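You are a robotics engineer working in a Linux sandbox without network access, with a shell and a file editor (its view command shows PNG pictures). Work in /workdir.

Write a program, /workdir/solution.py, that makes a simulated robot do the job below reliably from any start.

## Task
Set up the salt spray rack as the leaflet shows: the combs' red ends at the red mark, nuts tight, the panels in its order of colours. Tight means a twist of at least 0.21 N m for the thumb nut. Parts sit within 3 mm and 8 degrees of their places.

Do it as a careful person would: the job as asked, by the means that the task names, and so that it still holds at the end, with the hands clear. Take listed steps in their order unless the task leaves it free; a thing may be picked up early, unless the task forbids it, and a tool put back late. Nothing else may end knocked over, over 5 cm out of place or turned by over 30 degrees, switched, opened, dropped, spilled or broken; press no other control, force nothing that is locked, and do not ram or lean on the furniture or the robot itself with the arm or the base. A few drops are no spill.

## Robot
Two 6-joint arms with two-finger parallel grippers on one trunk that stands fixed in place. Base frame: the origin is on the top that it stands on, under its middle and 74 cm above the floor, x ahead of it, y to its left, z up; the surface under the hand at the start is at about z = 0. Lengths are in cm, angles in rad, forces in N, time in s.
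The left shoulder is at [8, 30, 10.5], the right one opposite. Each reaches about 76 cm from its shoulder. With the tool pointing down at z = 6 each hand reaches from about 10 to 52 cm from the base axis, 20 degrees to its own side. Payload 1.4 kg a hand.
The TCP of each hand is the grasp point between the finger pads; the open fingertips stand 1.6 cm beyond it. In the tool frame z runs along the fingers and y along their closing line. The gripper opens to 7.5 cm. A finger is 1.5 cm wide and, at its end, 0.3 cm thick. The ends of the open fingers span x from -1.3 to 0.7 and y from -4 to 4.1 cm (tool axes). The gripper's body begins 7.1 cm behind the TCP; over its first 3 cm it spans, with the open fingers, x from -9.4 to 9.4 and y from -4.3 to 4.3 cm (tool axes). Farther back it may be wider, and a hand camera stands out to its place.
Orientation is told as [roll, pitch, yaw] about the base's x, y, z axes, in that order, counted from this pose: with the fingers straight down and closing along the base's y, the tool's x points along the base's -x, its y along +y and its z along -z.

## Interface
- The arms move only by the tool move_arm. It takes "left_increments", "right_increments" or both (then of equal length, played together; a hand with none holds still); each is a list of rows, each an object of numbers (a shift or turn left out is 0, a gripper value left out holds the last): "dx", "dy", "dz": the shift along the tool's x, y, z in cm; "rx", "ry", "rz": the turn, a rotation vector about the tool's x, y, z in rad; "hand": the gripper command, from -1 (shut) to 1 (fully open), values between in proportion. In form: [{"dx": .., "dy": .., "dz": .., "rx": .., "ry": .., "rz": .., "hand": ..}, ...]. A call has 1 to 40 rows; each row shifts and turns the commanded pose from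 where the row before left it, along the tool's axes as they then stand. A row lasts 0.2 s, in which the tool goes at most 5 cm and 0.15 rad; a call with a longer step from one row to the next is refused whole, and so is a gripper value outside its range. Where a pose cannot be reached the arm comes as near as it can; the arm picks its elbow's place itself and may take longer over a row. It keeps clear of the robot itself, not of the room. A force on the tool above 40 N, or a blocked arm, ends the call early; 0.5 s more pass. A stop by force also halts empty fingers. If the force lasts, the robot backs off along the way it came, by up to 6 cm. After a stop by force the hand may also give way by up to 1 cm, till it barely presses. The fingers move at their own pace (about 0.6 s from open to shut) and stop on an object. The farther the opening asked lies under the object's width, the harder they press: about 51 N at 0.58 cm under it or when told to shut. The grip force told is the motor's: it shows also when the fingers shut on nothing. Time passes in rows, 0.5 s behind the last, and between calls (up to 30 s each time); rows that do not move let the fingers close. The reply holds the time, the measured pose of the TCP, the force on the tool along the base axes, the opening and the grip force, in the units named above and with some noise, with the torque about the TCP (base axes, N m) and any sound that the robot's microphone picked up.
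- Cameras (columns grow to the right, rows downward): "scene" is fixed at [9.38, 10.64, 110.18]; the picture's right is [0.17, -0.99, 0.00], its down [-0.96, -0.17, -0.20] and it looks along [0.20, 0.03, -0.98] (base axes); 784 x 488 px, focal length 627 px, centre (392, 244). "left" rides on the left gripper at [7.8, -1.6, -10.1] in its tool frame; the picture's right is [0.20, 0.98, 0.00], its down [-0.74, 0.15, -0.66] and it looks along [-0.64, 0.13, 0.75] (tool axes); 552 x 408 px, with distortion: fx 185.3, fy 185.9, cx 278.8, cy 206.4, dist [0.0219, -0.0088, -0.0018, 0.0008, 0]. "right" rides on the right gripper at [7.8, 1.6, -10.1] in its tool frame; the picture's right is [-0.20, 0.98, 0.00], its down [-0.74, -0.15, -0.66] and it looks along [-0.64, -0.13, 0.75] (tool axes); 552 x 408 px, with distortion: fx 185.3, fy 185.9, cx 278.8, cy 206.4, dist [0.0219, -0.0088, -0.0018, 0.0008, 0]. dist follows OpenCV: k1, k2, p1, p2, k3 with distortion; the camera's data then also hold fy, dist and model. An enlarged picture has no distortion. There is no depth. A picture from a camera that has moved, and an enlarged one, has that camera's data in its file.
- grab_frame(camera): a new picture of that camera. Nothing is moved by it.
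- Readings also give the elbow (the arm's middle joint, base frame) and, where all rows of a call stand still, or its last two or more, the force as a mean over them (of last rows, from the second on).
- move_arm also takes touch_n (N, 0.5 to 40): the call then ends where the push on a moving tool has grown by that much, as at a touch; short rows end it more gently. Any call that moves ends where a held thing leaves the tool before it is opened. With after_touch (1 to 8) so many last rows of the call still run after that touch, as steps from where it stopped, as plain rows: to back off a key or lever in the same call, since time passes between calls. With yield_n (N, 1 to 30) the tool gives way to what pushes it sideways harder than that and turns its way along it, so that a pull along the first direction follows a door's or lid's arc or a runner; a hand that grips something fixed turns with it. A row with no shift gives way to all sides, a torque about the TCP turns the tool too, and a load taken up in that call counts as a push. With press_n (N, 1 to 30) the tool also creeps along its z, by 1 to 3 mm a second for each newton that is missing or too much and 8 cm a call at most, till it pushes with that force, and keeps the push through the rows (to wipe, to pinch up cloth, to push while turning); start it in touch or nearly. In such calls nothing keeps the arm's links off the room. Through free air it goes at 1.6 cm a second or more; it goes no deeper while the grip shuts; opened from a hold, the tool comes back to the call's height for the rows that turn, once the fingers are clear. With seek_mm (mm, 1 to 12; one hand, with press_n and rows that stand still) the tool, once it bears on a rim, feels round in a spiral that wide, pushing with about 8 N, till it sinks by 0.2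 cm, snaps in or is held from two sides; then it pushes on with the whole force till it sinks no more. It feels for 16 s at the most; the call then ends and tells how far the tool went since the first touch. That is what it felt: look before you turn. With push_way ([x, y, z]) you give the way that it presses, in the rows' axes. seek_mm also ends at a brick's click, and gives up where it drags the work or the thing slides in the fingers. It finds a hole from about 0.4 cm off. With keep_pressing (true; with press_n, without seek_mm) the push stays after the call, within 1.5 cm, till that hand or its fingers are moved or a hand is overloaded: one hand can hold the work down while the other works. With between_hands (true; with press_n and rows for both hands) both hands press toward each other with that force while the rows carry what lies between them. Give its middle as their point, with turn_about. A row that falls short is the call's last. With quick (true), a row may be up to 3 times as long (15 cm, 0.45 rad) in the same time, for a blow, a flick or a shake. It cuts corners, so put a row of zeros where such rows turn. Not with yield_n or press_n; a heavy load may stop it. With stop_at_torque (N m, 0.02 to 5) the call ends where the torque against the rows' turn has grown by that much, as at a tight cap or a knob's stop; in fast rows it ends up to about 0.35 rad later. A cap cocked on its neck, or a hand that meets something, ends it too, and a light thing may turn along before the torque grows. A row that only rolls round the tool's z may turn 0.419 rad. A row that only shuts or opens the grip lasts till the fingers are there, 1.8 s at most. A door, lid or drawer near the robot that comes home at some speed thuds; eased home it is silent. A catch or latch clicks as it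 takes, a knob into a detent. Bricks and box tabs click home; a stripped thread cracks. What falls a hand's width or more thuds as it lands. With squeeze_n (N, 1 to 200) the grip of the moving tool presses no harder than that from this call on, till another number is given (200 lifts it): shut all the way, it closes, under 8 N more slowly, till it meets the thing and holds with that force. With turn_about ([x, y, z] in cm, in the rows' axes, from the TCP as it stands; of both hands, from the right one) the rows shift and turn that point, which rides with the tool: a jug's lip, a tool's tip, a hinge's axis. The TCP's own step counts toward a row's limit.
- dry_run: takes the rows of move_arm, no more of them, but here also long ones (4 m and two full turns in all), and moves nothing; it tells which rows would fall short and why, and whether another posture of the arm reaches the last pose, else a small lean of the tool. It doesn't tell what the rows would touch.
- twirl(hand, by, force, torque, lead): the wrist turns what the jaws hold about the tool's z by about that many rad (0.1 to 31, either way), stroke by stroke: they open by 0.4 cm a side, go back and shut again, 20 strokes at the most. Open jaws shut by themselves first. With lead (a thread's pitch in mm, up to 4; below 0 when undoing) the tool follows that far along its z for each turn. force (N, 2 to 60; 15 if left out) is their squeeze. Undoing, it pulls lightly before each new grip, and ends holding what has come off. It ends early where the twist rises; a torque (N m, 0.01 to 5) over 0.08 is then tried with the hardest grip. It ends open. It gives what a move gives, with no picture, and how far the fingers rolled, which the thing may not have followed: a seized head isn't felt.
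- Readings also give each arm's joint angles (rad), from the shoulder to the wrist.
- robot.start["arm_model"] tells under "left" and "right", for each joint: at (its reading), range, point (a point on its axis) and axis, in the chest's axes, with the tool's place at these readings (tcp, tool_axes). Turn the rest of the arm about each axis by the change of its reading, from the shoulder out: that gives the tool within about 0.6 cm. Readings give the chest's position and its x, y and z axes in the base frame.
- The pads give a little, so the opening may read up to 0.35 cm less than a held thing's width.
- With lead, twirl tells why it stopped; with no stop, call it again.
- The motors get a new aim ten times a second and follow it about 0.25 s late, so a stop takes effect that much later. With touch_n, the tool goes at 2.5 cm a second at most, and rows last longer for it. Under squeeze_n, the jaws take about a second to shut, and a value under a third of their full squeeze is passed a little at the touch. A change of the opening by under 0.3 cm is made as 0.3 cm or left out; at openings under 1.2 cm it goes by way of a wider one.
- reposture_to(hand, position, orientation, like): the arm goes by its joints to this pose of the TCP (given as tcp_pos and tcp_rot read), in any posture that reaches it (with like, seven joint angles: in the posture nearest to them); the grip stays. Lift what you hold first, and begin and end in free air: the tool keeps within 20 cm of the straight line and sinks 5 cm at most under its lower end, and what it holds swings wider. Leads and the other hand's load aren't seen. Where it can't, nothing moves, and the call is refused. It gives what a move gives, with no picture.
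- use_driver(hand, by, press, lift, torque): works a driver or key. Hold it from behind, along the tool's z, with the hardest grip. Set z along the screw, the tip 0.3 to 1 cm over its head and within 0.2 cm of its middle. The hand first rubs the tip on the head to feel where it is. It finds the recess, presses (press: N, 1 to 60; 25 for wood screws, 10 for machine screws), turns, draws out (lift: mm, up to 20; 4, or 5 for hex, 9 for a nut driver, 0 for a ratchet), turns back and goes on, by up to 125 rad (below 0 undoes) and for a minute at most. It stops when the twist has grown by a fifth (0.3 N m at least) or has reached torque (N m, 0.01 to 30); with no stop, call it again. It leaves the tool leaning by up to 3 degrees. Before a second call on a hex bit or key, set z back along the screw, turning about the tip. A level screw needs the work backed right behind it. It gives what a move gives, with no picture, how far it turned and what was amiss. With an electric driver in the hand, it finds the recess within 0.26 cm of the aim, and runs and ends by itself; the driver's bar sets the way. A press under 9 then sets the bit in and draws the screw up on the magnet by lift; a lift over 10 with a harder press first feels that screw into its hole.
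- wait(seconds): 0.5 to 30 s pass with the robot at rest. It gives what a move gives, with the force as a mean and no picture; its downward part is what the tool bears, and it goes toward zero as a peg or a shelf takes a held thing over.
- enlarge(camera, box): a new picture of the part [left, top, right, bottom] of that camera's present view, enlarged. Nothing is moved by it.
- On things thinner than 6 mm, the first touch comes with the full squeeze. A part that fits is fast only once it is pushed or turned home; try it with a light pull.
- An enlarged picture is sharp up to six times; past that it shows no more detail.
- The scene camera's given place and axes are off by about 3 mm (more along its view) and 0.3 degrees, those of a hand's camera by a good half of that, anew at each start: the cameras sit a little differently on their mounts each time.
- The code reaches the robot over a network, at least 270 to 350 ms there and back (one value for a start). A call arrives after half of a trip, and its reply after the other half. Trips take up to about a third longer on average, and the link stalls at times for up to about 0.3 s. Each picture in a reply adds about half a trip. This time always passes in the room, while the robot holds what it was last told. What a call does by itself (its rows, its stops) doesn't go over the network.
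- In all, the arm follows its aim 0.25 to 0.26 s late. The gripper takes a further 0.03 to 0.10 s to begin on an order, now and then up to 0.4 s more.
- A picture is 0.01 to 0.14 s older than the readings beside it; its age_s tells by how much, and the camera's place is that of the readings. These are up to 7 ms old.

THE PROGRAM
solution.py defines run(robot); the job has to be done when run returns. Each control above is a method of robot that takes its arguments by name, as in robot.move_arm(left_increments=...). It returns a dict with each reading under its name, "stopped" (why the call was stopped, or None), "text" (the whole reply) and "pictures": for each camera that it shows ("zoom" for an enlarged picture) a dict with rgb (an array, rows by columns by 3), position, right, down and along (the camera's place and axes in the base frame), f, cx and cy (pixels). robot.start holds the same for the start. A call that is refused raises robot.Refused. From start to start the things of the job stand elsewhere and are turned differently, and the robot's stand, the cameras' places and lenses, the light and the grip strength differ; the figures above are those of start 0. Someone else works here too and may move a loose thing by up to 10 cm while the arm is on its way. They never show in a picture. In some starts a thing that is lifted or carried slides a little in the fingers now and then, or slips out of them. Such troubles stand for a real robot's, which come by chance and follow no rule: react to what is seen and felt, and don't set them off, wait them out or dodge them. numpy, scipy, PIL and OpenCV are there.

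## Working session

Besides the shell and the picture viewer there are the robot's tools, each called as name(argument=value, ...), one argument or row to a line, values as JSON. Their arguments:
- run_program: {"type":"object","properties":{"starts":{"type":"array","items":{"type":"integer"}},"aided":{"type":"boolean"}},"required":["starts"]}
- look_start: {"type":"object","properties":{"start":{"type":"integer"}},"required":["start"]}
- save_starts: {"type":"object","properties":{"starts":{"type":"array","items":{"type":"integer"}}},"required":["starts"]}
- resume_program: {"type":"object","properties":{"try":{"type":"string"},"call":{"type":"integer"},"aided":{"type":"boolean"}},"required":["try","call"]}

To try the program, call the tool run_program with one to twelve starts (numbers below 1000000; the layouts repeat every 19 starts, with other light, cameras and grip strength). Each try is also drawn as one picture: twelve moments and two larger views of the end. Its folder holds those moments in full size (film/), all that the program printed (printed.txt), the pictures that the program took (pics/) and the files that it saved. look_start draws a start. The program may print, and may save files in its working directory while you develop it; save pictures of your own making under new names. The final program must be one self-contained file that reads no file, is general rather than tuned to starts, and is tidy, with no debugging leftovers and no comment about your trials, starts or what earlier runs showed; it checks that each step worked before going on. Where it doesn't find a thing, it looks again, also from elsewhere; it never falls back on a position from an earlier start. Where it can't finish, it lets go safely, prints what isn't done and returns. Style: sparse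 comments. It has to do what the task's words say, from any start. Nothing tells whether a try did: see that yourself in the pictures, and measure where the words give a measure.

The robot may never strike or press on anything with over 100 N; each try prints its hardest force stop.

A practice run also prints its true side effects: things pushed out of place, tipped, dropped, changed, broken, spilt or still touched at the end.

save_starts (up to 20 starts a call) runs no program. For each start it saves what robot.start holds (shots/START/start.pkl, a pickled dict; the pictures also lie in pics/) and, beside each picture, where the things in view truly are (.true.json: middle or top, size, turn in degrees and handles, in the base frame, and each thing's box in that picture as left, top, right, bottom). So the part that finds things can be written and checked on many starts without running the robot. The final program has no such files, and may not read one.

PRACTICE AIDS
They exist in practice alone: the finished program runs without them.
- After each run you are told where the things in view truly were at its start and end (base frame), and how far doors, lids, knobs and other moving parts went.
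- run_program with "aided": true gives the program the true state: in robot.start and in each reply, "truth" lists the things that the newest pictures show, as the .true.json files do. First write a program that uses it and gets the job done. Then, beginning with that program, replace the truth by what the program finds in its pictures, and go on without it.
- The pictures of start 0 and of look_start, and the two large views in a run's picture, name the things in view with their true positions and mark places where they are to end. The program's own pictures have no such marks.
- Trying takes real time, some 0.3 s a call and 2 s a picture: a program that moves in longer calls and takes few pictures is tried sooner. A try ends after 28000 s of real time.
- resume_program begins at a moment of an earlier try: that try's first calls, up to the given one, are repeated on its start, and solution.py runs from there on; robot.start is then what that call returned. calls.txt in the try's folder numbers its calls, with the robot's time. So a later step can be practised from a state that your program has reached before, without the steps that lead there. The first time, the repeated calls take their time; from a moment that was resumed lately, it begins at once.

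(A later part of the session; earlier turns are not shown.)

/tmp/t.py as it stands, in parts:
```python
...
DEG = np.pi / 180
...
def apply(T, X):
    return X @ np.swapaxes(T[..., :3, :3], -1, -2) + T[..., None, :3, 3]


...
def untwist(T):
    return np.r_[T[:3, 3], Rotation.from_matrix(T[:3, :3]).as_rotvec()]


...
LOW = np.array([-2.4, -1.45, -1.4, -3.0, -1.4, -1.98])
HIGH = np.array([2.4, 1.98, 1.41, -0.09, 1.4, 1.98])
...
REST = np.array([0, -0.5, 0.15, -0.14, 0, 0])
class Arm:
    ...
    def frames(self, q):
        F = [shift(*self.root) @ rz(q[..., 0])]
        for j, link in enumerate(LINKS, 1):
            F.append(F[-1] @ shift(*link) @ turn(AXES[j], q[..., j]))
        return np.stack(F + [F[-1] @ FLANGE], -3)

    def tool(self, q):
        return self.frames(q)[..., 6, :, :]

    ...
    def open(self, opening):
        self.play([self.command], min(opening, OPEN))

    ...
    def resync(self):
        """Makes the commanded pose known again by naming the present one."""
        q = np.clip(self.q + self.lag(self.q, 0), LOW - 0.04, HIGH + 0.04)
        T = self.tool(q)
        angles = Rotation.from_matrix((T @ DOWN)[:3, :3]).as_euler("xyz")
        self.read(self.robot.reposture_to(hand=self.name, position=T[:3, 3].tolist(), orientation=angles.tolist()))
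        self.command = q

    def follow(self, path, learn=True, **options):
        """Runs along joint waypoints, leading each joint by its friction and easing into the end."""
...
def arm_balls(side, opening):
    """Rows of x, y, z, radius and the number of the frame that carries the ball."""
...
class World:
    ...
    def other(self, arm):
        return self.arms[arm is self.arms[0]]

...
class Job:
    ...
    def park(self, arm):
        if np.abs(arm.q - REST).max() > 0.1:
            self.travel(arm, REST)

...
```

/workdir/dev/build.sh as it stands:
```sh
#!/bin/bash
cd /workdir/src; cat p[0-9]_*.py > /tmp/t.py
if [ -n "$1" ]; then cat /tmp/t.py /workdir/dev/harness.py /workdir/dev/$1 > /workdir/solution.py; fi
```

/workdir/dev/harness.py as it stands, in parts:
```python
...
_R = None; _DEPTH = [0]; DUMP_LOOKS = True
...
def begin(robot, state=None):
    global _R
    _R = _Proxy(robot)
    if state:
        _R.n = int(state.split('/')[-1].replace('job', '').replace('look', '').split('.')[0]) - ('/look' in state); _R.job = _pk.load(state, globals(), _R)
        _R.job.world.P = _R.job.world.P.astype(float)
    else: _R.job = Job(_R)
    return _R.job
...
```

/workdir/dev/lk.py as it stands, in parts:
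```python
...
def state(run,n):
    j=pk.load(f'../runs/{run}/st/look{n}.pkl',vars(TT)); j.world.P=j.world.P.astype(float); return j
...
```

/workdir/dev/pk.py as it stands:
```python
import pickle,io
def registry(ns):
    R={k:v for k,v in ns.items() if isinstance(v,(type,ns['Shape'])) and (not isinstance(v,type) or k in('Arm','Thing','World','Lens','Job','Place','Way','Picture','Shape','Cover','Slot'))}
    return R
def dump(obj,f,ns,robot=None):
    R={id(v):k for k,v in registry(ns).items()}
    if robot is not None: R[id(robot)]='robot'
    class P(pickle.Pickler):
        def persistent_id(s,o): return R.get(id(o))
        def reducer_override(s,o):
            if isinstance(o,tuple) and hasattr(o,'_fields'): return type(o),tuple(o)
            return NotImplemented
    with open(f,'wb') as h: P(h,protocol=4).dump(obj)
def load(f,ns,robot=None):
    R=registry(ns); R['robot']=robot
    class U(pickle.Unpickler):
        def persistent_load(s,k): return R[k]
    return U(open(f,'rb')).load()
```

```bash
cd /workdir/dev; python - <<'E'
import pickle
s=pickle.load(open('/workdir/shots/0/start.pkl','rb'))
for j in s['arm_model']['left']['joints'] if 'joints' in s['arm_model']['left'] else [s['arm_model']['left']]: print(j)
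E
cat > e22.py <<'E'
def run(robot):
    job = begin(robot, '/workdir/runs/027_start10/st/look128.pkl'); L, R = job.arms
    goal = np.array([-87, -11, 62, -26, 57, -50]) * DEG
    L.follow([goal]); print(_R.last['text'][640:].replace('\n', ' | '))
    base = np.array([0, -20, -10, -20, 0, 0]) * DEG
    for j4, j5, j6 in [(-20, 75, 0), (-20, -75, 0), (-20, 75, 50), (-20, 75, -50), (-60, 75, 0), (-60, 75, -50), (-90, 75, -50), (-20, -75, 50), (-20, -75, -50), (-20, 0, 110), (-20, 40, 110), (-20, 40, -110)]:
        R.resync(); q = base.copy(); q[3] = j4 * DEG; q[5] = j6 * DEG; R.follow([q], False)
        q[4] = j5 * DEG; R.follow([q], False); print((j4, j5, j6), (R.q / DEG).round(), [l for l in _R.last['text'].split('\n') if ': [' not in l and not l.startswith(('t:', 'left_', 'right_')) or 'allow' in l])
        R.resync(); q[4] = 0; R.follow([q], False)
E
./build.sh e22.py
```

```text
{'at': [0.00908, 0.43843, 0.0, 1.3371, 1.3741, 1.55579, 0.01484], 'range': [[-2.58309, 3.01942], [-1.53589, 2.05949], [0.0, 0.0], [0.03491, 3.05433], [-1.53589, 1.53589], [0.03491, 3.10669], [-2.05949, 2.05949]], 'point': [[6.0, 30.0, -4.09], [8.0, 29.98, 0.0], [8.0, 29.98, 0.0], [19.21, 29.88, 23.91], [44.42, 29.65, 24.8], [48.3, 29.62, 17.37], [44.33, 29.6, 13.87]], 'axis': [[0.0, 0.0, -1.0], [0.0091, 1.0, 0.0], [0.0, 0.0, 0.0], [0.0091, 1.0, 0.0], [0.0091, 1.0, 0.0], [0.9999, -0.0091, -0.0081], [0.0082, 0.0149, 0.9999]], 'slides': [False, False, False, False, False, False, False], 'tcp': [39.82, 29.38, 0.81], 'tool_axes': [[-1.0, -0.0057, 0.0083], [-0.0058, 0.9999, -0.0148], [-0.0082, -0.0149, -0.9999]]}
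```

resume_program(
  try="027_start10",
  call=127,
)

```text
start 10: the program ran to its end; ended at 367 s after 61 calls; force stops 0; side effects: none; picture: runs/029_start10/film.png
truly, at the start (base frame, cm): rack base middle [30.9, -10.6, 2.5], turned -91.0 degrees; slotted comb middle [47.4, -1.1, 1.6], turned -91.0 degrees; clamp bar middle [24.1, -50.0, 0.5], turned -3.0 degrees; slotted comb middle [43.4, -21.7, 1.6], turned -87.0 degrees; clamp bar middle [45.1, -48.6, 0.5], turned 67.0 degrees; silver test panel middle [26.1, 19.5, 5.6], turned -73.0 degrees; red test panel middle [22.5, 31.0, 5.6], turned -73.0 degrees; gold test panel middle [28.5, 11.9, 5.6], turned -73.0 degrees; blue test panel middle [23.7, 27.2, 5.6], turned -73.0 degrees; black test panel middle [27.2, 16.0, 5.6], turned -73.0 degrees; green test panel middle [24.9, 23.3, 5.6], turned -73.0 degrees; fog cylinder middle [14.8, 2.9, 5.0], turned 15.0 degrees; fog funnel middle [22.7, -34.9, 3.9], turned -150.0 degrees; fog cylinder middle [14.2, -59.6, 5.0], turned 164.0 degrees; fog funnel middle [35.5, -58.2, 3.9], turned 49.0 degrees; thumb nut middle [17.2, -44.9, 0.8], turned -37.0 degrees
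truly, at the end (base frame, cm): rack base middle [30.9, -10.6, 2.5], turned -91.0 degrees; slotted comb middle [25.0, -10.6, 3.0], turned -91.0 degrees; clamp bar middle [24.1, -50.0, 0.5], turned -3.0 degrees; slotted comb middle [29.3, -10.7, 3.0], turned -91.0 degrees; clamp bar middle [45.1, -48.6, 0.5], turned 67.0 degrees; silver test panel middle [26.1, 19.5, 5.6], turned -73.0 degrees; red test panel middle [22.5, 31.0, 5.6], turned -73.0 degrees; gold test panel middle [28.5, 11.9, 5.6], turned -73.0 degrees; blue test panel middle [23.7, 27.2, 5.6], turned -73.0 degrees; black test panel middle [27.2, 16.0, 5.6], turned -73.0 degrees; green test panel middle [24.8, 23.7, 5.6], turned -73.0 degrees; fog cylinder middle [14.8, 2.9, 5.0], turned 15.0 degrees; fog funnel middle [22.7, -34.9, 3.9], turned -150.0 degrees; fog cylinder middle [14.2, -59.6, 5.0], turned 164.0 degrees; fog funnel middle [35.5, -58.2, 3.9], turned 49.0 degrees; thumb nut middle [17.2, -44.9, 0.8], turned -37.0 degrees
sition: [-0.0, 0.01, 10.5] | chest axes: [[1.0, 0.0, 0.0], [0.0, 1.0, 0.0], [0.0, 0.0, 1.0]]
(-20, 75, 0) [  0. -21.  -9. -22.  74.  -1.] ["right joints allow a turn about the tool's z of: [2.094, -2.269]"]
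(-20, -75, 0) [ -0. -20. -10. -19. -74.  -0.] ["right joints allow a turn about the tool's z of: [2.269, -2.269]"]
(-20, 75, 50) [ -0. -20. -10. -22.  74.  49.] ["right joints allow a turn about the tool's z of: [3.142, -1.222]"]
(-20, 75, -50) [  0. -20. -10. -20.  74. -51.] ["right joints allow a turn about the tool's z of: [1.222, -3.142]"]
(-60, 75, 0) [ -0. -20. -10. -59.  75.   0.] ["right joints allow a turn about the tool's z of: [2.094, -2.094]"]
(-60, 75, -50) [  0. -20. -10. -59.  75. -49.] ["right joints allow a turn about the tool's z of: [1.222, -2.793]"]
(-90, 75, -50) [  0. -20. -10. -89.  74. -50.] ["right joints allow a turn about the tool's z of: [1.047, -2.618]"]
(-20, -75, 50) [  0. -19. -10. -19. -74.  49.] ["right joints allow a turn about the tool's z of: [3.142, -1.222]"]
(-20, -75, -50) [ -0. -20. -11. -20. -74. -51.] ["right joints allow a turn about the tool's z of: [1.222, -3.142]"]
(-20, 0, 110) [ -0. -20. -10. -20.  -0. 110.] ["right joints allow a turn about the tool's z of: [4.189, 0.0]"]
(-20, 40, 110) [ -0. -20. -10. -21.  40. 110.] ["right joints allow a turn about the tool's z of: [4.189, 0.0]"]
(-20, 40, -110) [   0.  -20.  -11.  -20.   39. -110.] ["right joints allow a turn about the tool's z of: [0.0, -4.189]"]
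```

```bash
cd /workdir/dev; export OMP_NUM_THREADS=1 OPENBLAS_NUM_THREADS=1; python - <<'E'
from lk import *
j=state('027_start10',128); w=j.world; L,R=w.arms
def balls(a,q):
    B=arm_balls(a.side,2.2); F=a.frames(q)[B[:,4].astype(int)]; return np.c_[apply(F,B[:,None,:3])[:,0],B[:,3:]],B
for q in ([-86.99,-10.96,58.51,-22.47,51.61,-42.94],[-90,-9,60,-23,54,-46],[-94,-7,58,-18,51,-41]):
    q=np.array(q)*DEG; X,B=balls(L,q); hand=np.flatnonzero(X[:,4]>=4)
    d=np.hypot(*(X[hand,:2]-L.root[:2]).T)-X[hand,3]
    for k in np.argsort(d)[:3]: print('col',round(d[k],2),B[hand[k]],X[hand[k],:3])
    print()
XL,BL=balls(L,np.array([24,-28,12,-4,-15,-8])*DEG)
for q in ([88,39,-32,-38,-50,-56],[88,46,-43,-30,-51,-56],[90,46,-44,-27,-51,-58]):
    X,B=balls(R,np.array(q)*DEG); D=norm(X[:,None,:3]-XL[:,:3],axis=2)-X[:,None,3]-XL[:,3]; i,k=np.unravel_index(D.argmin(),D.shape); print('other',D.min(),B[i],BL[k])
    d=np.hypot(*(X[:,:2]-L.root[:2]).T)-X[:,3]; print(' left col',d.min(),B[d.argmin()]); d=np.hypot(*(X[:,:2]).T)-X[:,3]; print(' pole',d.min(),B[d.argmin()],X[d.argmin()])
E
grep -E "^ *(13[6-9]|14[0-3]) " ../runs/027_start10/log.txt | cut -c1-140
```

```text
col 8.56 [  8.8  -1.7 -11.    2.5   6. ] [15.53 24.39 22.61]
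col 9.14 [-0.2 -3.  -7.4  1.9  6. ] [14.06 22.45 13.14]
col 9.32 [-2.87 -3.   -7.4   1.9   6.  ] [12.99 21.23 11.02]

col 9.2 [  8.8  -1.7 -11.    2.5   6. ] [15.44 23.09 22.67]
col 9.21 [-2.87 -3.   -7.4   1.9   6.  ] [12.89 21.29 10.8 ]
col 9.29 [-0.2 -3.  -7.4  1.9  6. ] [14.02 22.2  13.04]

col 8.74 [-2.87 -3.   -7.4   1.9   6.  ] [11.77 21.06 11.24]
col 8.74 [-0.2 -3.  -7.4  1.9  6. ] [12.94 21.93 13.48]
col 8.76 [  8.8  -1.7 -11.    2.5   6. ] [14.53 22.65 23.1 ]

other 2.25956340041236 [0.  0.  7.4 4.8 4. ] [0. 0. 0. 5. 2.]
 left col 7.437581081538289 [-0.2  3.  -7.4  1.9  6. ]
 pole 2.8370232872257315 [11.67  0.    6.    4.3   2.  ] [ 7.08  0.91 35.55  4.3   2.  ]
other 0.5227024522858343 [0.  0.  7.4 4.8 4. ] [ 0.   0.  22.   4.8  1. ]
 left col 6.2334330769233075 [0.  0.  0.  4.8 4. ]
 pole 2.896597330902413 [7.  0.  6.  4.3 2. ] [ 6.99 -1.72 34.46  4.3   2.  ]
other 0.15458684442576054 [0.  0.  7.4 4.8 4. ] [0. 0. 0. 5. 2.]
 left col 5.913120807986385 [-0.2  3.  -7.4  1.9  6. ]
 pole 1.9654198475510274 [7.  0.  6.  4.3 2. ] [ 6.   -1.8  34.59  4.3   2.  ]
 136   243s     travel left [22.19 31.96 21.82] [ 24. -28.  12.  -4. -15.  -8.]
 136   243s    grasp green panel16 way(2.3 right f2 t0 o2.2)
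 137   245s     open 2.20 -> 2.24
 138   251s     travel right [18.93 21.07 13.71] [ 88.  39. -32. -38. -50. -56.]
 139   251s     look right  {leaflet0:True base1:True block2:True comb8:True red panel14:True blue panel15:True green panel16:True silver pa
 140   251s     look right zoom {green panel16:True}
 141   254s     glide right [19.22 21.89 13.31] [ 88.  46. -43. -30. -51. -56.]
 142   254s     look right zoom {}
 143   256s     glide right [17.36 21.68 13.61] [ 90.  46. -44. -27. -51. -58.]
```

```bash
cd /workdir/dev; cat > e22.py <<'E'
def run(robot):
    job = begin(robot, '/workdir/runs/027_start10/st/look128.pkl'); L, R = job.arms
    L.follow([L.q + np.array([0, -10, -10, 0, 0, 0]) * DEG]); job.park(L)
    for q in [(87, -11, 62, -26, -57, 50), (87, -11, 62, -26, 0, 0), (40, -11, 62, -26, -57, 50), (-60, -11, 62, -26, 57, -50), (40, -11, 66, -50, -57, 50), (87, -20, 66, -50, -57, 50), (87, -25, 66, -26, -57, 50), (100, -11, 55, -26, -57, 50), (87, -11, 62, -26, -57, 0), (87, -11, 62, -26, -57, -50), (0, -25, 75, -70, 0, 0)]:
        q = np.array(q) * DEG; pre = q - np.array([0, 8, 25, 0, 0, 0]) * DEG
        R.resync(); R.follow([pre], False); a = (R.q - pre) / DEG
        R.follow(np.linspace(pre, q, 10), False); print((q / DEG).round(), np.abs(a).max().round(), (R.q / DEG).round(), R.force)
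        R.resync(); R.follow([R.q - np.array([0, 8, 25, 0, 0, 0]) * DEG], False)
E
./build.sh e22.py
```

```text
(no output)
```

resume_program(
  try="027_start10",
  call=127,
)

```text
start 10: the program ran to its end; ended at 356 s after 57 calls; force stops 0; side effects: none; picture: runs/030_start10/film.png
truly, at the start (base frame, cm): rack base middle [30.9, -10.6, 2.5], turned -91.0 degrees; slotted comb middle [47.4, -1.1, 1.6], turned -91.0 degrees; clamp bar middle [24.1, -50.0, 0.5], turned -3.0 degrees; slotted comb middle [43.4, -21.7, 1.6], turned -87.0 degrees; clamp bar middle [45.1, -48.6, 0.5], turned 67.0 degrees; silver test panel middle [26.1, 19.5, 5.6], turned -73.0 degrees; red test panel middle [22.5, 31.0, 5.6], turned -73.0 degrees; gold test panel middle [28.5, 11.9, 5.6], turned -73.0 degrees; blue test panel middle [23.7, 27.2, 5.6], turned -73.0 degrees; black test panel middle [27.2, 16.0, 5.6], turned -73.0 degrees; green test panel middle [24.9, 23.3, 5.6], turned -73.0 degrees; fog cylinder middle [14.8, 2.9, 5.0], turned 15.0 degrees; fog funnel middle [22.7, -34.9, 3.9], turned -150.0 degrees; fog cylinder middle [14.2, -59.6, 5.0], turned 164.0 degrees; fog funnel middle [35.5, -58.2, 3.9], turned 49.0 degrees; thumb nut middle [17.2, -44.9, 0.8], turned -37.0 degrees
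truly, at the end (base frame, cm): rack base middle [30.9, -10.6, 2.5], turned -91.0 degrees; slotted comb middle [25.0, -10.4, 3.0], turned -91.0 degrees; clamp bar middle [24.1, -50.0, 0.5], turned -3.0 degrees; slotted comb middle [29.3, -10.6, 3.0], turned -91.0 degrees; clamp bar middle [45.1, -48.6, 0.5], turned 67.0 degrees; silver test panel middle [26.1, 19.5, 5.6], turned -73.0 degrees; red test panel middle [22.5, 31.0, 5.6], turned -73.0 degrees; gold test panel middle [28.5, 11.9, 5.6], turned -73.0 degrees; blue test panel middle [23.7, 27.1, 5.6], turned -73.0 degrees; black test panel middle [27.2, 16.0, 5.6], turned -73.0 degrees; green test panel middle [24.9, 23.2, 5.6], turned -73.0 degrees; fog cylinder middle [14.8, 2.9, 5.0], turned 15.0 degrees; fog funnel middle [24.6, -38.1, 1.7], turned -159.0 degrees; fog cylinder middle [14.2, -59.6, 5.0], turned 164.0 degrees; fog funnel middle [35.5, -58.2, 3.9], turned 49.0 degrees; thumb nut middle [17.2, -44.9, 0.8], turned -37.0 degrees
[ 87. -11.  62. -26. -57.  50.] 1.0 [ 87. -11.  62. -25. -57.  49.] [-1.8  1.4  2.7]
[ 87. -11.  62. -26.   0.   0.] 1.0 [ 87. -17.  42. -25.   0.  -0.] [-1.3  0.1  3.2]
[ 40. -11.  62. -26. -57.  50.] 1.0 [ 40. -11.  62. -27. -57.  50.] [-0.5  1.3  2.9]
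[-60. -11.  62. -26.  57. -50.] 1.0 [-61. -11.  62. -27.  57. -50.] [-1.8 -1.3  2.4]
[ 40. -11.  66. -50. -57.  50.] 1.0 [ 41. -12.  65. -51. -58.  50.] [-0.3  3.5  6.2]
[ 87. -20.  66. -50. -57.  50.] 0.0 [ 87. -20.  66. -50. -57.  50.] [-3.1  0.8  3. ]
[ 87. -25.  66. -26. -57.  50.] 0.0 [ 87. -25.  66. -25. -56.  51.] [-3.   1.1  1.5]
[100. -11.  55. -26. -57.  50.] 0.0 [101. -11.  55. -27. -56.  50.] [-1.9 -1.5  2.5]
[ 87. -11.  62. -26. -57.   0.] 0.0 [ 87. -17.  45. -27. -57.  -0.] [-1.9  0.8  2.7]
[ 87. -11.  62. -26. -57. -50.] 1.0 [ 87. -14.  53. -27. -57. -49.] [-1.5 -0.3  1.9]
[  0. -25.  75. -70.   0.   0.] 0.0 [ -0. -30.  66. -72.   0.  -0.] [-10.9   1.6  35.1]
```

```bash
cd /workdir/dev; cat > e22.py <<'E'
def rows_to(arm, Q):
    T = arm.tool(np.vstack([arm.command, Q])); D = [untwist(d) for d in inv(T[:-1]) @ T[1:]]
    return [dict(zip(("dx", "dy", "dz", "rx", "ry", "rz"), map(float, d))) for d in D]
def run(robot):
    job = begin(robot, '/workdir/runs/027_start10/st/job118.pkl' if 0 else None) if 0 else begin(robot); L, R = job.arms
    for a in job.arms: a.resync(); a.follow([a.q + [0, -0.15, -0.1, 0, 0, 0], REST])
    out = []; rng = np.random.default_rng(1)
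    while len(out) < 700:
        arm = job.arms[len(out) % 2]
        q = rng.uniform(LOW, HIGH); kind = rng.integers(3)
        if kind == 0: q[0] = -arm.side * rng.uniform(1.0, 2.3)
        if kind == 1: q[1], q[2] = rng.uniform(-1.2, 0.3), rng.uniform(0, 1.4)
        Q = np.linspace(arm.command, q, 41)[1:]
        if arm.tool(Q)[:, 2, 3].min() < 1: continue
        try: r = robot.dry_run(**{arm.name + '_increments': rows_to(arm, Q)})
        except robot.Refused as e: continue
        out.append((arm.name, Q, r['text'], job.world.other(arm).q))
    _pickle.dump(out, open('dry.pkl', 'wb'))
    for o in out[:6]: print(o[2][:400])
E
./build.sh e22.py
```

```text
(no output)
```

run_program(
  starts=[10],
  aided=true,
)

```text
start 10: the program ran to its end; ended at 212 s after 704 calls; force stops 0; side effects: none; picture: runs/031_start10/film.png
truly, at the start (base frame, cm): rack base middle [30.9, -10.6, 2.5], turned -91.0 degrees; slotted comb middle [47.4, -1.1, 1.6], turned -91.0 degrees; clamp bar middle [24.1, -50.0, 0.5], turned -3.0 degrees; slotted comb middle [43.4, -21.7, 1.6], turned -87.0 degrees; clamp bar middle [45.1, -48.6, 0.5], turned 67.0 degrees; silver test panel middle [26.1, 19.5, 5.6], turned -73.0 degrees; red test panel middle [22.5, 31.0, 5.6], turned -73.0 degrees; gold test panel middle [28.5, 11.9, 5.6], turned -73.0 degrees; blue test panel middle [23.7, 27.2, 5.6], turned -73.0 degrees; black test panel middle [27.2, 16.0, 5.6], turned -73.0 degrees; green test panel middle [24.9, 23.3, 5.6], turned -73.0 degrees; fog cylinder middle [14.8, 2.9, 5.0], turned 15.0 degrees; fog funnel middle [22.7, -34.9, 3.9], turned -150.0 degrees; fog cylinder middle [14.2, -59.6, 5.0], turned 164.0 degrees; fog funnel middle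 [35.5, -58.2, 3.9], turned 49.0 degrees; thumb nut middle [17.2, -44.9, 0.8], turned -37.0 degrees
truly, at the end (base frame, cm): rack base middle [30.9, -10.6, 2.5], turned -91.0 degrees; slotted comb middle [47.4, -1.1, 1.6], turned -91.0 degrees; clamp bar middle [24.1, -50.0, 0.5], turned -3.0 degrees; slotted comb middle [43.4, -21.7, 1.6], turned -87.0 degrees; clamp bar middle [45.1, -48.6, 0.5], turned 67.0 degrees; silver test panel middle [26.1, 19.5, 5.6], turned -73.0 degrees; red test panel middle [22.5, 31.0, 5.6], turned -73.0 degrees; gold test panel middle [28.5, 11.9, 5.6], turned -73.0 degrees; blue test panel middle [23.7, 27.2, 5.6], turned -73.0 degrees; black test panel middle [27.2, 16.0, 5.6], turned -73.0 degrees; green test panel middle [24.9, 23.3, 5.6], turned -73.0 degrees; fog cylinder middle [14.8, 2.9, 5.0], turned 15.0 degrees; fog funnel middle [22.7, -34.9, 3.9], turned -150.0 degrees; fog cylinder middle [14.2, -59.6, 5.0], turned 164.0 degrees; fog funnel middle [35.5, -58.2, 3.9], turned 49.0 degrees; thumb nut middle [17.2, -44.9, 0.8], turned -37.0 degrees
every row is in reach
every row is in reach
every row is in reach
every row is in reach
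every row is in reach
every row is in reach
```

```bash
cd /workdir; wc -l src/*.py; cat dev/build.sh; cat src/p0_geom.py src/p1_arm.py
```

```text
    91 src/p0_geom.py
   215 src/p1_arm.py
   299 src/p2_shapes.py
   284 src/p3_vision.py
   335 src/p4_world.py
   148 src/p5_plan.py
   289 src/p6_grips.py
   543 src/p7_job.py
  2204 total
#!/bin/bash
cd /workdir/src; cat p[0-9]_*.py > /tmp/t.py
if [ -n "$1" ]; then cat /tmp/t.py /workdir/dev/harness.py /workdir/dev/$1 > /workdir/solution.py; fi
"""Sets up the salt spray rack as its leaflet shows. Lengths are in cm, angles in rad."""
import itertools
from collections import namedtuple

import cv2
import numpy as np
from numpy.linalg import inv, norm
from scipy.linalg import block_diag
from scipy.ndimage import gaussian_filter1d
from scipy.sparse.csgraph import dijkstra
from scipy.spatial import ConvexHull
from scipy.spatial.transform import Rotation

DEG = np.pi / 180
UP = np.array([0.0, 0.0, 1.0])
RNG = np.random.default_rng(0)


class Trouble(Exception):
    """A step did not work and has to be tried anew."""


class Stopped(Trouble):
    """The robot ended a move early."""


# ---------------------------------------------------------------- geometry

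def turn(axis, angle):
    c, s = np.cos(angle), np.sin(angle)
    i, j = (axis + 1) % 3, (axis + 2) % 3
    T = np.tile(np.eye(4), np.shape(angle) + (1, 1))
    T[..., i, i], T[..., i, j], T[..., j, i], T[..., j, j] = c, -s, s, c
    return T


def rx(angle):
    return turn(0, angle)


def ry(angle):
    return turn(1, angle)


def rz(angle):
    return turn(2, angle)


def shift(x=0.0, y=0.0, z=0.0):
    p = np.stack(np.broadcast_arrays(x, y, z), -1)
    T = np.tile(np.eye(4), p.shape[:-1] + (1, 1))
    T[..., :3, 3] = p
    return T


def apply(T, X):
    return X @ np.swapaxes(T[..., :3, :3], -1, -2) + T[..., None, :3, 3]


def twist(d):
    T = shift(*d[:3])
    T[:3, :3] = Rotation.from_rotvec(d[3:]).as_matrix()
    return T


def untwist(T):
    return np.r_[T[:3, 3], Rotation.from_matrix(T[:3, :3]).as_rotvec()]


def adjoint(T):
    R, A = T[:3, :3], np.zeros((6, 6))
    A[:3, :3] = A[3:, 3:] = R
    A[:3, 3:] = np.cross(T[:3, 3], R.T).T
    return A


def blend(A, B, t):
    return A @ twist(t * untwist(inv(A) @ B))


def spread(shifts, turns):
    return np.diag(np.r_[np.ones(3) * shifts, np.ones(3) * turns * DEG] ** 2)


def unit(v):
    return v / np.maximum(norm(v, axis=-1, keepdims=True), 1e-9)


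def ramp(x, low, high):
    return np.clip((x - low) / (high - low), 0, 1)


# ---------------------------------------------------------------- arms

DOWN = ry(np.pi)
LINKS = [(2, 0, 0), (0, 0, 26.4), (24.5, 0, 6), (0, 0, -7.4), (0, 0, 0)]
AXES = [2, 1, 1, 1, 0, 2]
FLANGE = shift(-4.4, 0, -16.63) @ DOWN
LOW = np.array([-2.4, -1.45, -1.4, -3.0, -1.4, -1.98])
HIGH = np.array([2.4, 1.98, 1.41, -0.09, 1.4, 1.98])
FRICTION = np.array([0.55, 1.1, 0.9, 0.95, 0.75, 0.8]) * DEG
OPEN = 7.5
REST = np.array([0, -0.5, 0.15, -0.14, 0, 0])


class Arm:
    def __init__(self, robot, name):
        self.robot, self.name = robot, name
        self.side = 1 if name == "left" else -1
        self.root = np.array([6.0, 30.0 * self.side, 10.5])
        self.held = self.family = None
        self.travel, self.errors = np.zeros(6), np.zeros(24)
        self.q = None
        self.read(robot.start)
        self.command = self.q.copy()
        self.lag_fit = np.zeros((6, 4))
        self.lag_fit[:, 1] = FRICTION
        self.lag_cov = np.tile(np.diag([0.15, 0.3, 0.5, 0.4]) ** 2 * DEG ** 2, (6, 1, 1))
        self.boost = np.zeros((2, 6))

    def frames(self, q):
        F = [shift(*self.root) @ rz(q[..., 0])]
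        for j, link in enumerate(LINKS, 1):
            F.append(F[-1] @ shift(*link) @ turn(AXES[j], q[..., j]))
        return np.stack(F + [F[-1] @ FLANGE], -3)

    def tool(self, q):
        return self.frames(q)[..., 6, :, :]

    def jacobian(self, q):
        """Twist of the tool, in its own axes, for each joint."""
        F = inv(self.tool(q)) @ self.frames(q)[:6]
        axes = F[np.arange(6), :3, AXES]
        return np.vstack([np.cross(F[:, :3, 3], axes).T, axes.T])

    def solve(self, T):
        W = T @ inv(FLANGE)
        w = W[..., :3, 3] - self.root
        swing = np.arctan2(w[..., 1], w[..., 0])
        M = rz(-swing) @ W
        pitch = np.arctan2(M[..., 0, 2], M[..., 2, 2])
        pitch = np.where(pitch > 2.2, pitch - 2 * np.pi, pitch)
        lean, roll = -np.arcsin(np.clip(M[..., 1, 2], -1, 1)), np.arctan2(M[..., 1, 0], M[..., 1, 1])
        r, z = np.hypot(w[..., 0], w[..., 1]) - 2 + 7.4 * np.sin(pitch), w[..., 2] + 7.4 * np.cos(pitch)
        upper, fore = 26.4, np.hypot(24.5, 6)
        bend = np.arccos(np.clip((r * r + z * z - upper ** 2 - fore ** 2) / (2 * upper * fore), -1, 1))
        shoulder = np.arctan2(r, z) - np.arctan2(fore * np.sin(bend), upper + fore * np.cos(bend))
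        elbow = bend - np.arctan2(24.5, 6)
        q = np.stack([swing, shoulder, elbow, pitch - shoulder - elbow, lean, roll], -1)
        return q, np.minimum(bend - 0.45, (np.hypot(w[..., 0], w[..., 1]) - 6) / 20)

    @staticmethod
    def loads(q):
        """Rough gravity moment on each joint, 1 being a large one."""
        level, pitch = q[..., 1] + q[..., 2], q[..., 1:4].sum(-1)
        wrist = -0.8 * np.sin(pitch)
        elbow = 0.82 * np.cos(level) + 0.2 * np.sin(level) + 0.5 * wrist
        side = -0.35 * np.sin(q[..., 4]) * np.cos(pitch)
        return np.stack([0 * side, 0.88 * np.sin(q[..., 1]) + 0.6 * elbow, elbow, wrist, side, 0 * side], -1)

    def true_angles(self, q):
        offset, sag, play, _ = self.errors.reshape(4, 6)
        return q + offset + play + sag * self.loads(q)

    def mounting(self):
        return shift(*self.root) @ twist(self.errors[18:]) @ shift(*-self.root)

    def true_frames(self, q):
        return self.mounting() @ self.frames(self.true_angles(q))

    def true_tool(self, q=None):
        return self.true_frames(self.q if q is None else q)[..., 6, :, :]

    def reach(self, T):
        """Readings at which the tool truly has these poses, and how far inside the limits they lie."""
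        true, room = self.solve(inv(self.mounting()) @ T)
        q = 2 * true - self.true_angles(true)
        q += true - self.true_angles(q)
        return q, np.minimum(room, np.minimum(q - LOW, HIGH - q).min(-1))

    def read(self, reply):
        n, s = self.name, self.side
        a = reply[n + "_joint angles"]
        q = np.array([-s * a[0], a[1], a[3] - np.pi / 2, a[4] - np.pi / 2, s * (a[5] - np.pi / 2), s * a[6]])
        roll, pitch, yaw = reply[n + "_tcp_rot"]
        T = shift(*reply[n + "_tcp_pos"]) @ rz(yaw) @ ry(pitch) @ rx(roll) @ DOWN
        self.note(q, T)
        self.width = reply[n + "_width"]
        self.force, self.torque = np.array(reply[n + "_force"]), np.array(reply[n + "_ft_torque"])

    def note(self, q, T):
        weight = np.array([80.0] * 3 + [1100.0] * 3)
        J = self.jacobian(q) * weight[:, None]
        q = q + np.linalg.solve(J.T @ J + 1e6 * np.eye(6), J.T @ (untwist(inv(self.tool(q)) @ T) * weight))
        if self.q is not None:
            self.travel += np.abs(q - self.q)
        self.q = q

    def lag_terms(self, q, way):
        load = self.loads(q)
        return np.stack([np.ones(6), way * np.ones(6), load, np.abs(load) * way], 1)

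    def lag(self, q, way):
        """How far the command must lead each joint to move it that way (0: to leave it at rest)."""
        return (self.lag_terms(q, way) * self.lag_fit).sum(1)

    def learn_lag(self, way, moved):
        terms = self.lag_terms(self.q, way)
        for j in np.flatnonzero(moved):
            P = self.lag_cov[j] + np.diag([0.03, 0.03, 0, 0]) ** 2 * DEG ** 2
            gain = P @ terms[j] / (terms[j] @ P @ terms[j] + (0.18 * DEG) ** 2)
            miss = self.command[j] - self.q[j] - terms[j] @ self.lag_fit[j]
            self.lag_fit[j] += gain * np.clip(miss, -DEG, DEG)
            self.lag_cov[j] = P - np.outer(gain, terms[j] @ P)

    def play(self, commands, opening=None, **options):
        """Sends joint commands as rows; raises Stopped if the robot ends them early."""
        steps, last = [], self.command
        for goal in np.clip(commands, LOW - 0.04, HIGH + 0.04):
            for n in itertools.count(1):
                Q = np.linspace(last, goal, n + 1)
                T = self.tool(Q)
                D = np.array([untwist(d) for d in inv(T[:-1]) @ T[1:]])
                if norm(D[:, :3], axis=1).max() < 4.5 and norm(D[:, 3:], axis=1).max() < 0.145:
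                    break
            steps += zip(Q[1:], D)
            last = goal
        for i in range(0, len(steps), 40):
            rows = [dict(zip(("dx", "dy", "dz", "rx", "ry", "rz"), map(float, d))) for _, d in steps[i:i + 40]]
            if opening is not None:
                rows[0]["hand"] = float(np.clip(2 * opening / OPEN - 1, -1, 1))
            reply = self.robot.move_arm(**{self.name + "_increments": rows}, **options)
            self.read(reply)
            self.command = steps[i:i + 40][-1][0]
            if reply["stopped"]:
                self.command = self.q.copy()
                raise Stopped(f"the {self.name} arm was stopped: {reply['stopped']}")

    def open(self, opening):
        self.play([self.command], min(opening, OPEN))

    def shut(self, squeeze):
        self.play([self.command], 0, squeeze_n=squeeze)

    def resync(self):
        """Makes the commanded pose known again by naming the present one."""
        q = np.clip(self.q + self.lag(self.q, 0), LOW - 0.04, HIGH + 0.04)
        T = self.tool(q)
        angles = Rotation.from_matrix((T @ DOWN)[:3, :3]).as_euler("xyz")
        self.read(self.robot.reposture_to(hand=self.name, position=T[:3, 3].tolist(), orientation=angles.tolist()))
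        self.command = q

    def follow(self, path, learn=True, **options):
        """Runs along joint waypoints, leading each joint by its friction and easing into the end."""
        path = list(np.vstack([self.q, path]))
        while np.abs(path[-1] - path[-2]).max() > 0.7 * DEG:
            path.insert(-1, 0.35 * path[-2] + 0.65 * path[-1])
        way, run, commands = np.zeros(6), np.zeros(6), []
        for before, after in zip(path, path[1:]):
            step = after - before
            run = np.where(step * run < 0, step, run + step)
            new = np.clip(run / (0.25 * DEG), -1, 1)
            if np.abs(new - way).max() > 0.8:
                commands.append(before + self.lag(before, new))
            way = new
            commands.append(after + self.lag(after, way))
        self.play(commands, **options)
        if learn:
            self.learn_lag(way, np.abs(run) > 1.2 * DEG)

    def relax(self, opening=None):
        self.play([self.q + self.lag(self.q, 0)], opening)

    def lowering(self, q, points, depth):
        """A turn of the shoulder alone that lowers some points of the tool; one joint cannot stray sideways."""
        levers = apply(inv(self.frames(q)[0]) @ self.tool(q), points)[:, 0] - LINKS[0][0]
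        return np.eye(6)[1] * depth / max(levers.min(), 0.6 * levers.mean())

    def nudge(self, change):
        """Moves joints by fractions of a degree with short pulses."""
        q, way = self.q, np.sign(change) * (np.abs(change) > 0.03 * DEG)
        slot = ((way > 0).astype(int), np.arange(6))
        pulse = q + self.lag(q, way) + way * (self.boost[slot] + 1.4 * np.abs(change))
        self.play([pulse, pulse, q + change + self.lag(q, 0)])
        short = np.abs(way) * (change - (self.q - q)) * way
        self.boost[slot] = np.clip(self.boost[slot] + 0.9 * np.clip(short, -0.4 * DEG, 0.3 * DEG), -0.6 * DEG, 0.9 * DEG)

    def settle(self, goal, frame, tolerance, tries=8):
        """Brings a frame that rides on the tool within tolerance of where the goal angles put it."""
        target = self.tool(goal) @ frame
        for attempt in range(tries + 1):
            error = untwist(inv(self.tool(self.q) @ frame) @ target) / tolerance
            if np.abs(error).max() < 1 or attempt == tries:
                return np.abs(error).max()
            J = adjoint(inv(frame)) @ self.jacobian(self.q) / tolerance[:, None]
            for joints in ([3, 4, 5], [0, 3, 4, 5], [0, 1, 3, 4, 5], [0, 2, 3, 4, 5], [0, 1, 2, 3, 4, 5]):
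                change = np.zeros(6)
                A = J[:, joints]
                change[joints] = np.linalg.solve(A.T @ A + np.eye(len(joints)) * (0.3 / DEG) ** 2, A.T @ error)
                if np.abs(error - J @ change).max() < 0.65:
                    break
            if np.abs(change).max() > 1.0 * DEG:
                self.follow([self.q + change])
            else:
                self.nudge(change)
```

```bash
cd /workdir; cat dev/e22.py; python - <<'E'
import pickle,collections,re
d=pickle.load(open('runs/031_start10/dry.pkl','rb'))
print(len(d))
c=collections.Counter(re.sub(r'[-\d.]+','#',x[2]) for x in d)
for k,v in c.most_common(20): print(v,k[:400])
E
```

```text
def rows_to(arm, Q):
    T = arm.tool(np.vstack([arm.command, Q])); D = [untwist(d) for d in inv(T[:-1]) @ T[1:]]
    return [dict(zip(("dx", "dy", "dz", "rx", "ry", "rz"), map(float, d))) for d in D]
def run(robot):
    job = begin(robot, '/workdir/runs/027_start10/st/job118.pkl' if 0 else None) if 0 else begin(robot); L, R = job.arms
    for a in job.arms: a.resync(); a.follow([a.q + [0, -0.15, -0.1, 0, 0, 0], REST])
    out = []; rng = np.random.default_rng(1)
    while len(out) < 700:
        arm = job.arms[len(out) % 2]
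        q = rng.uniform(LOW, HIGH); kind = rng.integers(3)
        if kind == 0: q[0] = -arm.side * rng.uniform(1.0, 2.3)
        if kind == 1: q[1], q[2] = rng.uniform(-1.2, 0.3), rng.uniform(0, 1.4)
        Q = np.linspace(arm.command, q, 41)[1:]
        if arm.tool(Q)[:, 2, 3].min() < 1: continue
        try: r = robot.dry_run(**{arm.name + '_increments': rows_to(arm, Q)})
        except robot.Refused as e: continue
        out.append((arm.name, Q, r['text'], job.world.other(arm).q))
    _pickle.dump(out, open('dry.pkl', 'wb'))
    for o in out[:6]: print(o[2][:400])
700
558 every row is in reach
4 right hand would fall short: row #, #, #, #, #, # (row #: the arm would meet the robot's body; short by # cm and # rad; no clear posture reaches the last pose from here)
4 right hand would fall short: row #, #, #, # (row #: the arm would meet the robot's body; short by # cm and # rad; no clear posture reaches the last pose from here)
4 right hand would fall short: row #, #, #, #, #, #, # (row #: the arm would meet the robot's body; short by # cm and # rad; no clear posture reaches the last pose from here)
3 left hand would fall short: row #, #, #, #, #, #, #, # (row #: the arm would meet the robot's body; short by # cm and # rad; no clear posture reaches the last pose from here)
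3 left hand would fall short: row #, #, #, #, #, #, #, #, #, #, #, #, #, #, #, #, #, #, #, # (row #: the arm would meet the robot's body; short by # cm and # rad; no clear posture reaches the last pose from here)
3 left hand would fall short: row #, #, #, #, #, #, #, #, # (row #: the arm would meet the robot's body; short by # cm and # rad; no clear posture reaches the last pose from here)
3 right hand would fall short: row # (row #: the arm would meet the robot's body; short by # cm and # rad; no clear posture reaches the last pose from here; it does with the tool turned by [#, #, #] rad about the base axes)
3 right hand would fall short: row #, #, # (row #: the arm would meet the robot's body; short by # cm and # rad; no clear posture reaches the last pose from here; it does with the tool turned by [#, #, #] rad about the base axes)
3 left hand would fall short: row #, #, #, #, #, #, #, #, #, # (row #: the arm would meet the robot's body; short by # cm and # rad; another posture of the arm reaches the last pose)
3 left hand would fall short: row #, # (row #: the arm would meet the robot's body; short by # cm and # rad; no clear posture reaches the last pose from here; it does with the tool turned by [#, #, #] rad about the base axes)
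3 right hand would fall short: row #, #, #, #, #, # (row #: the arm would meet the robot's body; short by # cm and # rad; no clear posture reaches the last pose from here; it does with the tool turned by [#, #, #] rad about the base axes)
2 left hand would fall short: row #, # (row #: the arm would meet the other arm; short by # cm and # rad; no clear posture reaches the last pose from here; it does with the tool turned by [#, #, #] rad about the base axes)
2 left hand would fall short: row #, #, #, #, #, # (row #: the arm would meet the robot's body; short by # cm and # rad; no clear posture reaches the last pose from here)
2 right hand would fall short: row #, #, #, #, #, # (row #: the arm would meet the other arm; short by # cm and # rad; no clear posture reaches the last pose from here; it does with the tool turned by [#, #, #] rad about the base axes)
2 right hand would fall short: row #, # (row #: the arm would meet the robot's body; short by # cm and # rad; no clear posture reaches the last pose from here; it does with the tool turned by [#, #, #] rad about the base axes)
2 right hand would fall short: row #, #, #, #, #, #, #, #, #, #, #, #, #, # (row #: the arm would meet the robot's body; short by # cm and # rad; another posture of the arm reaches the last pose)
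2 right hand would fall short: row #, #, #, #, # (row #: the arm would meet the robot's body; short by # cm and # rad; no clear posture reaches the last pose from here)
2 left hand would fall short: row #, #, #, #, #, #, # (row #: the arm would meet the robot's body; short by # cm and # rad; another posture of the arm reaches the last pose)
2 left hand would fall short: row #, #, #, #, #, # (row #: the arm would meet the other arm; short by # cm and # rad; no clear posture reaches the last pose from here)
```

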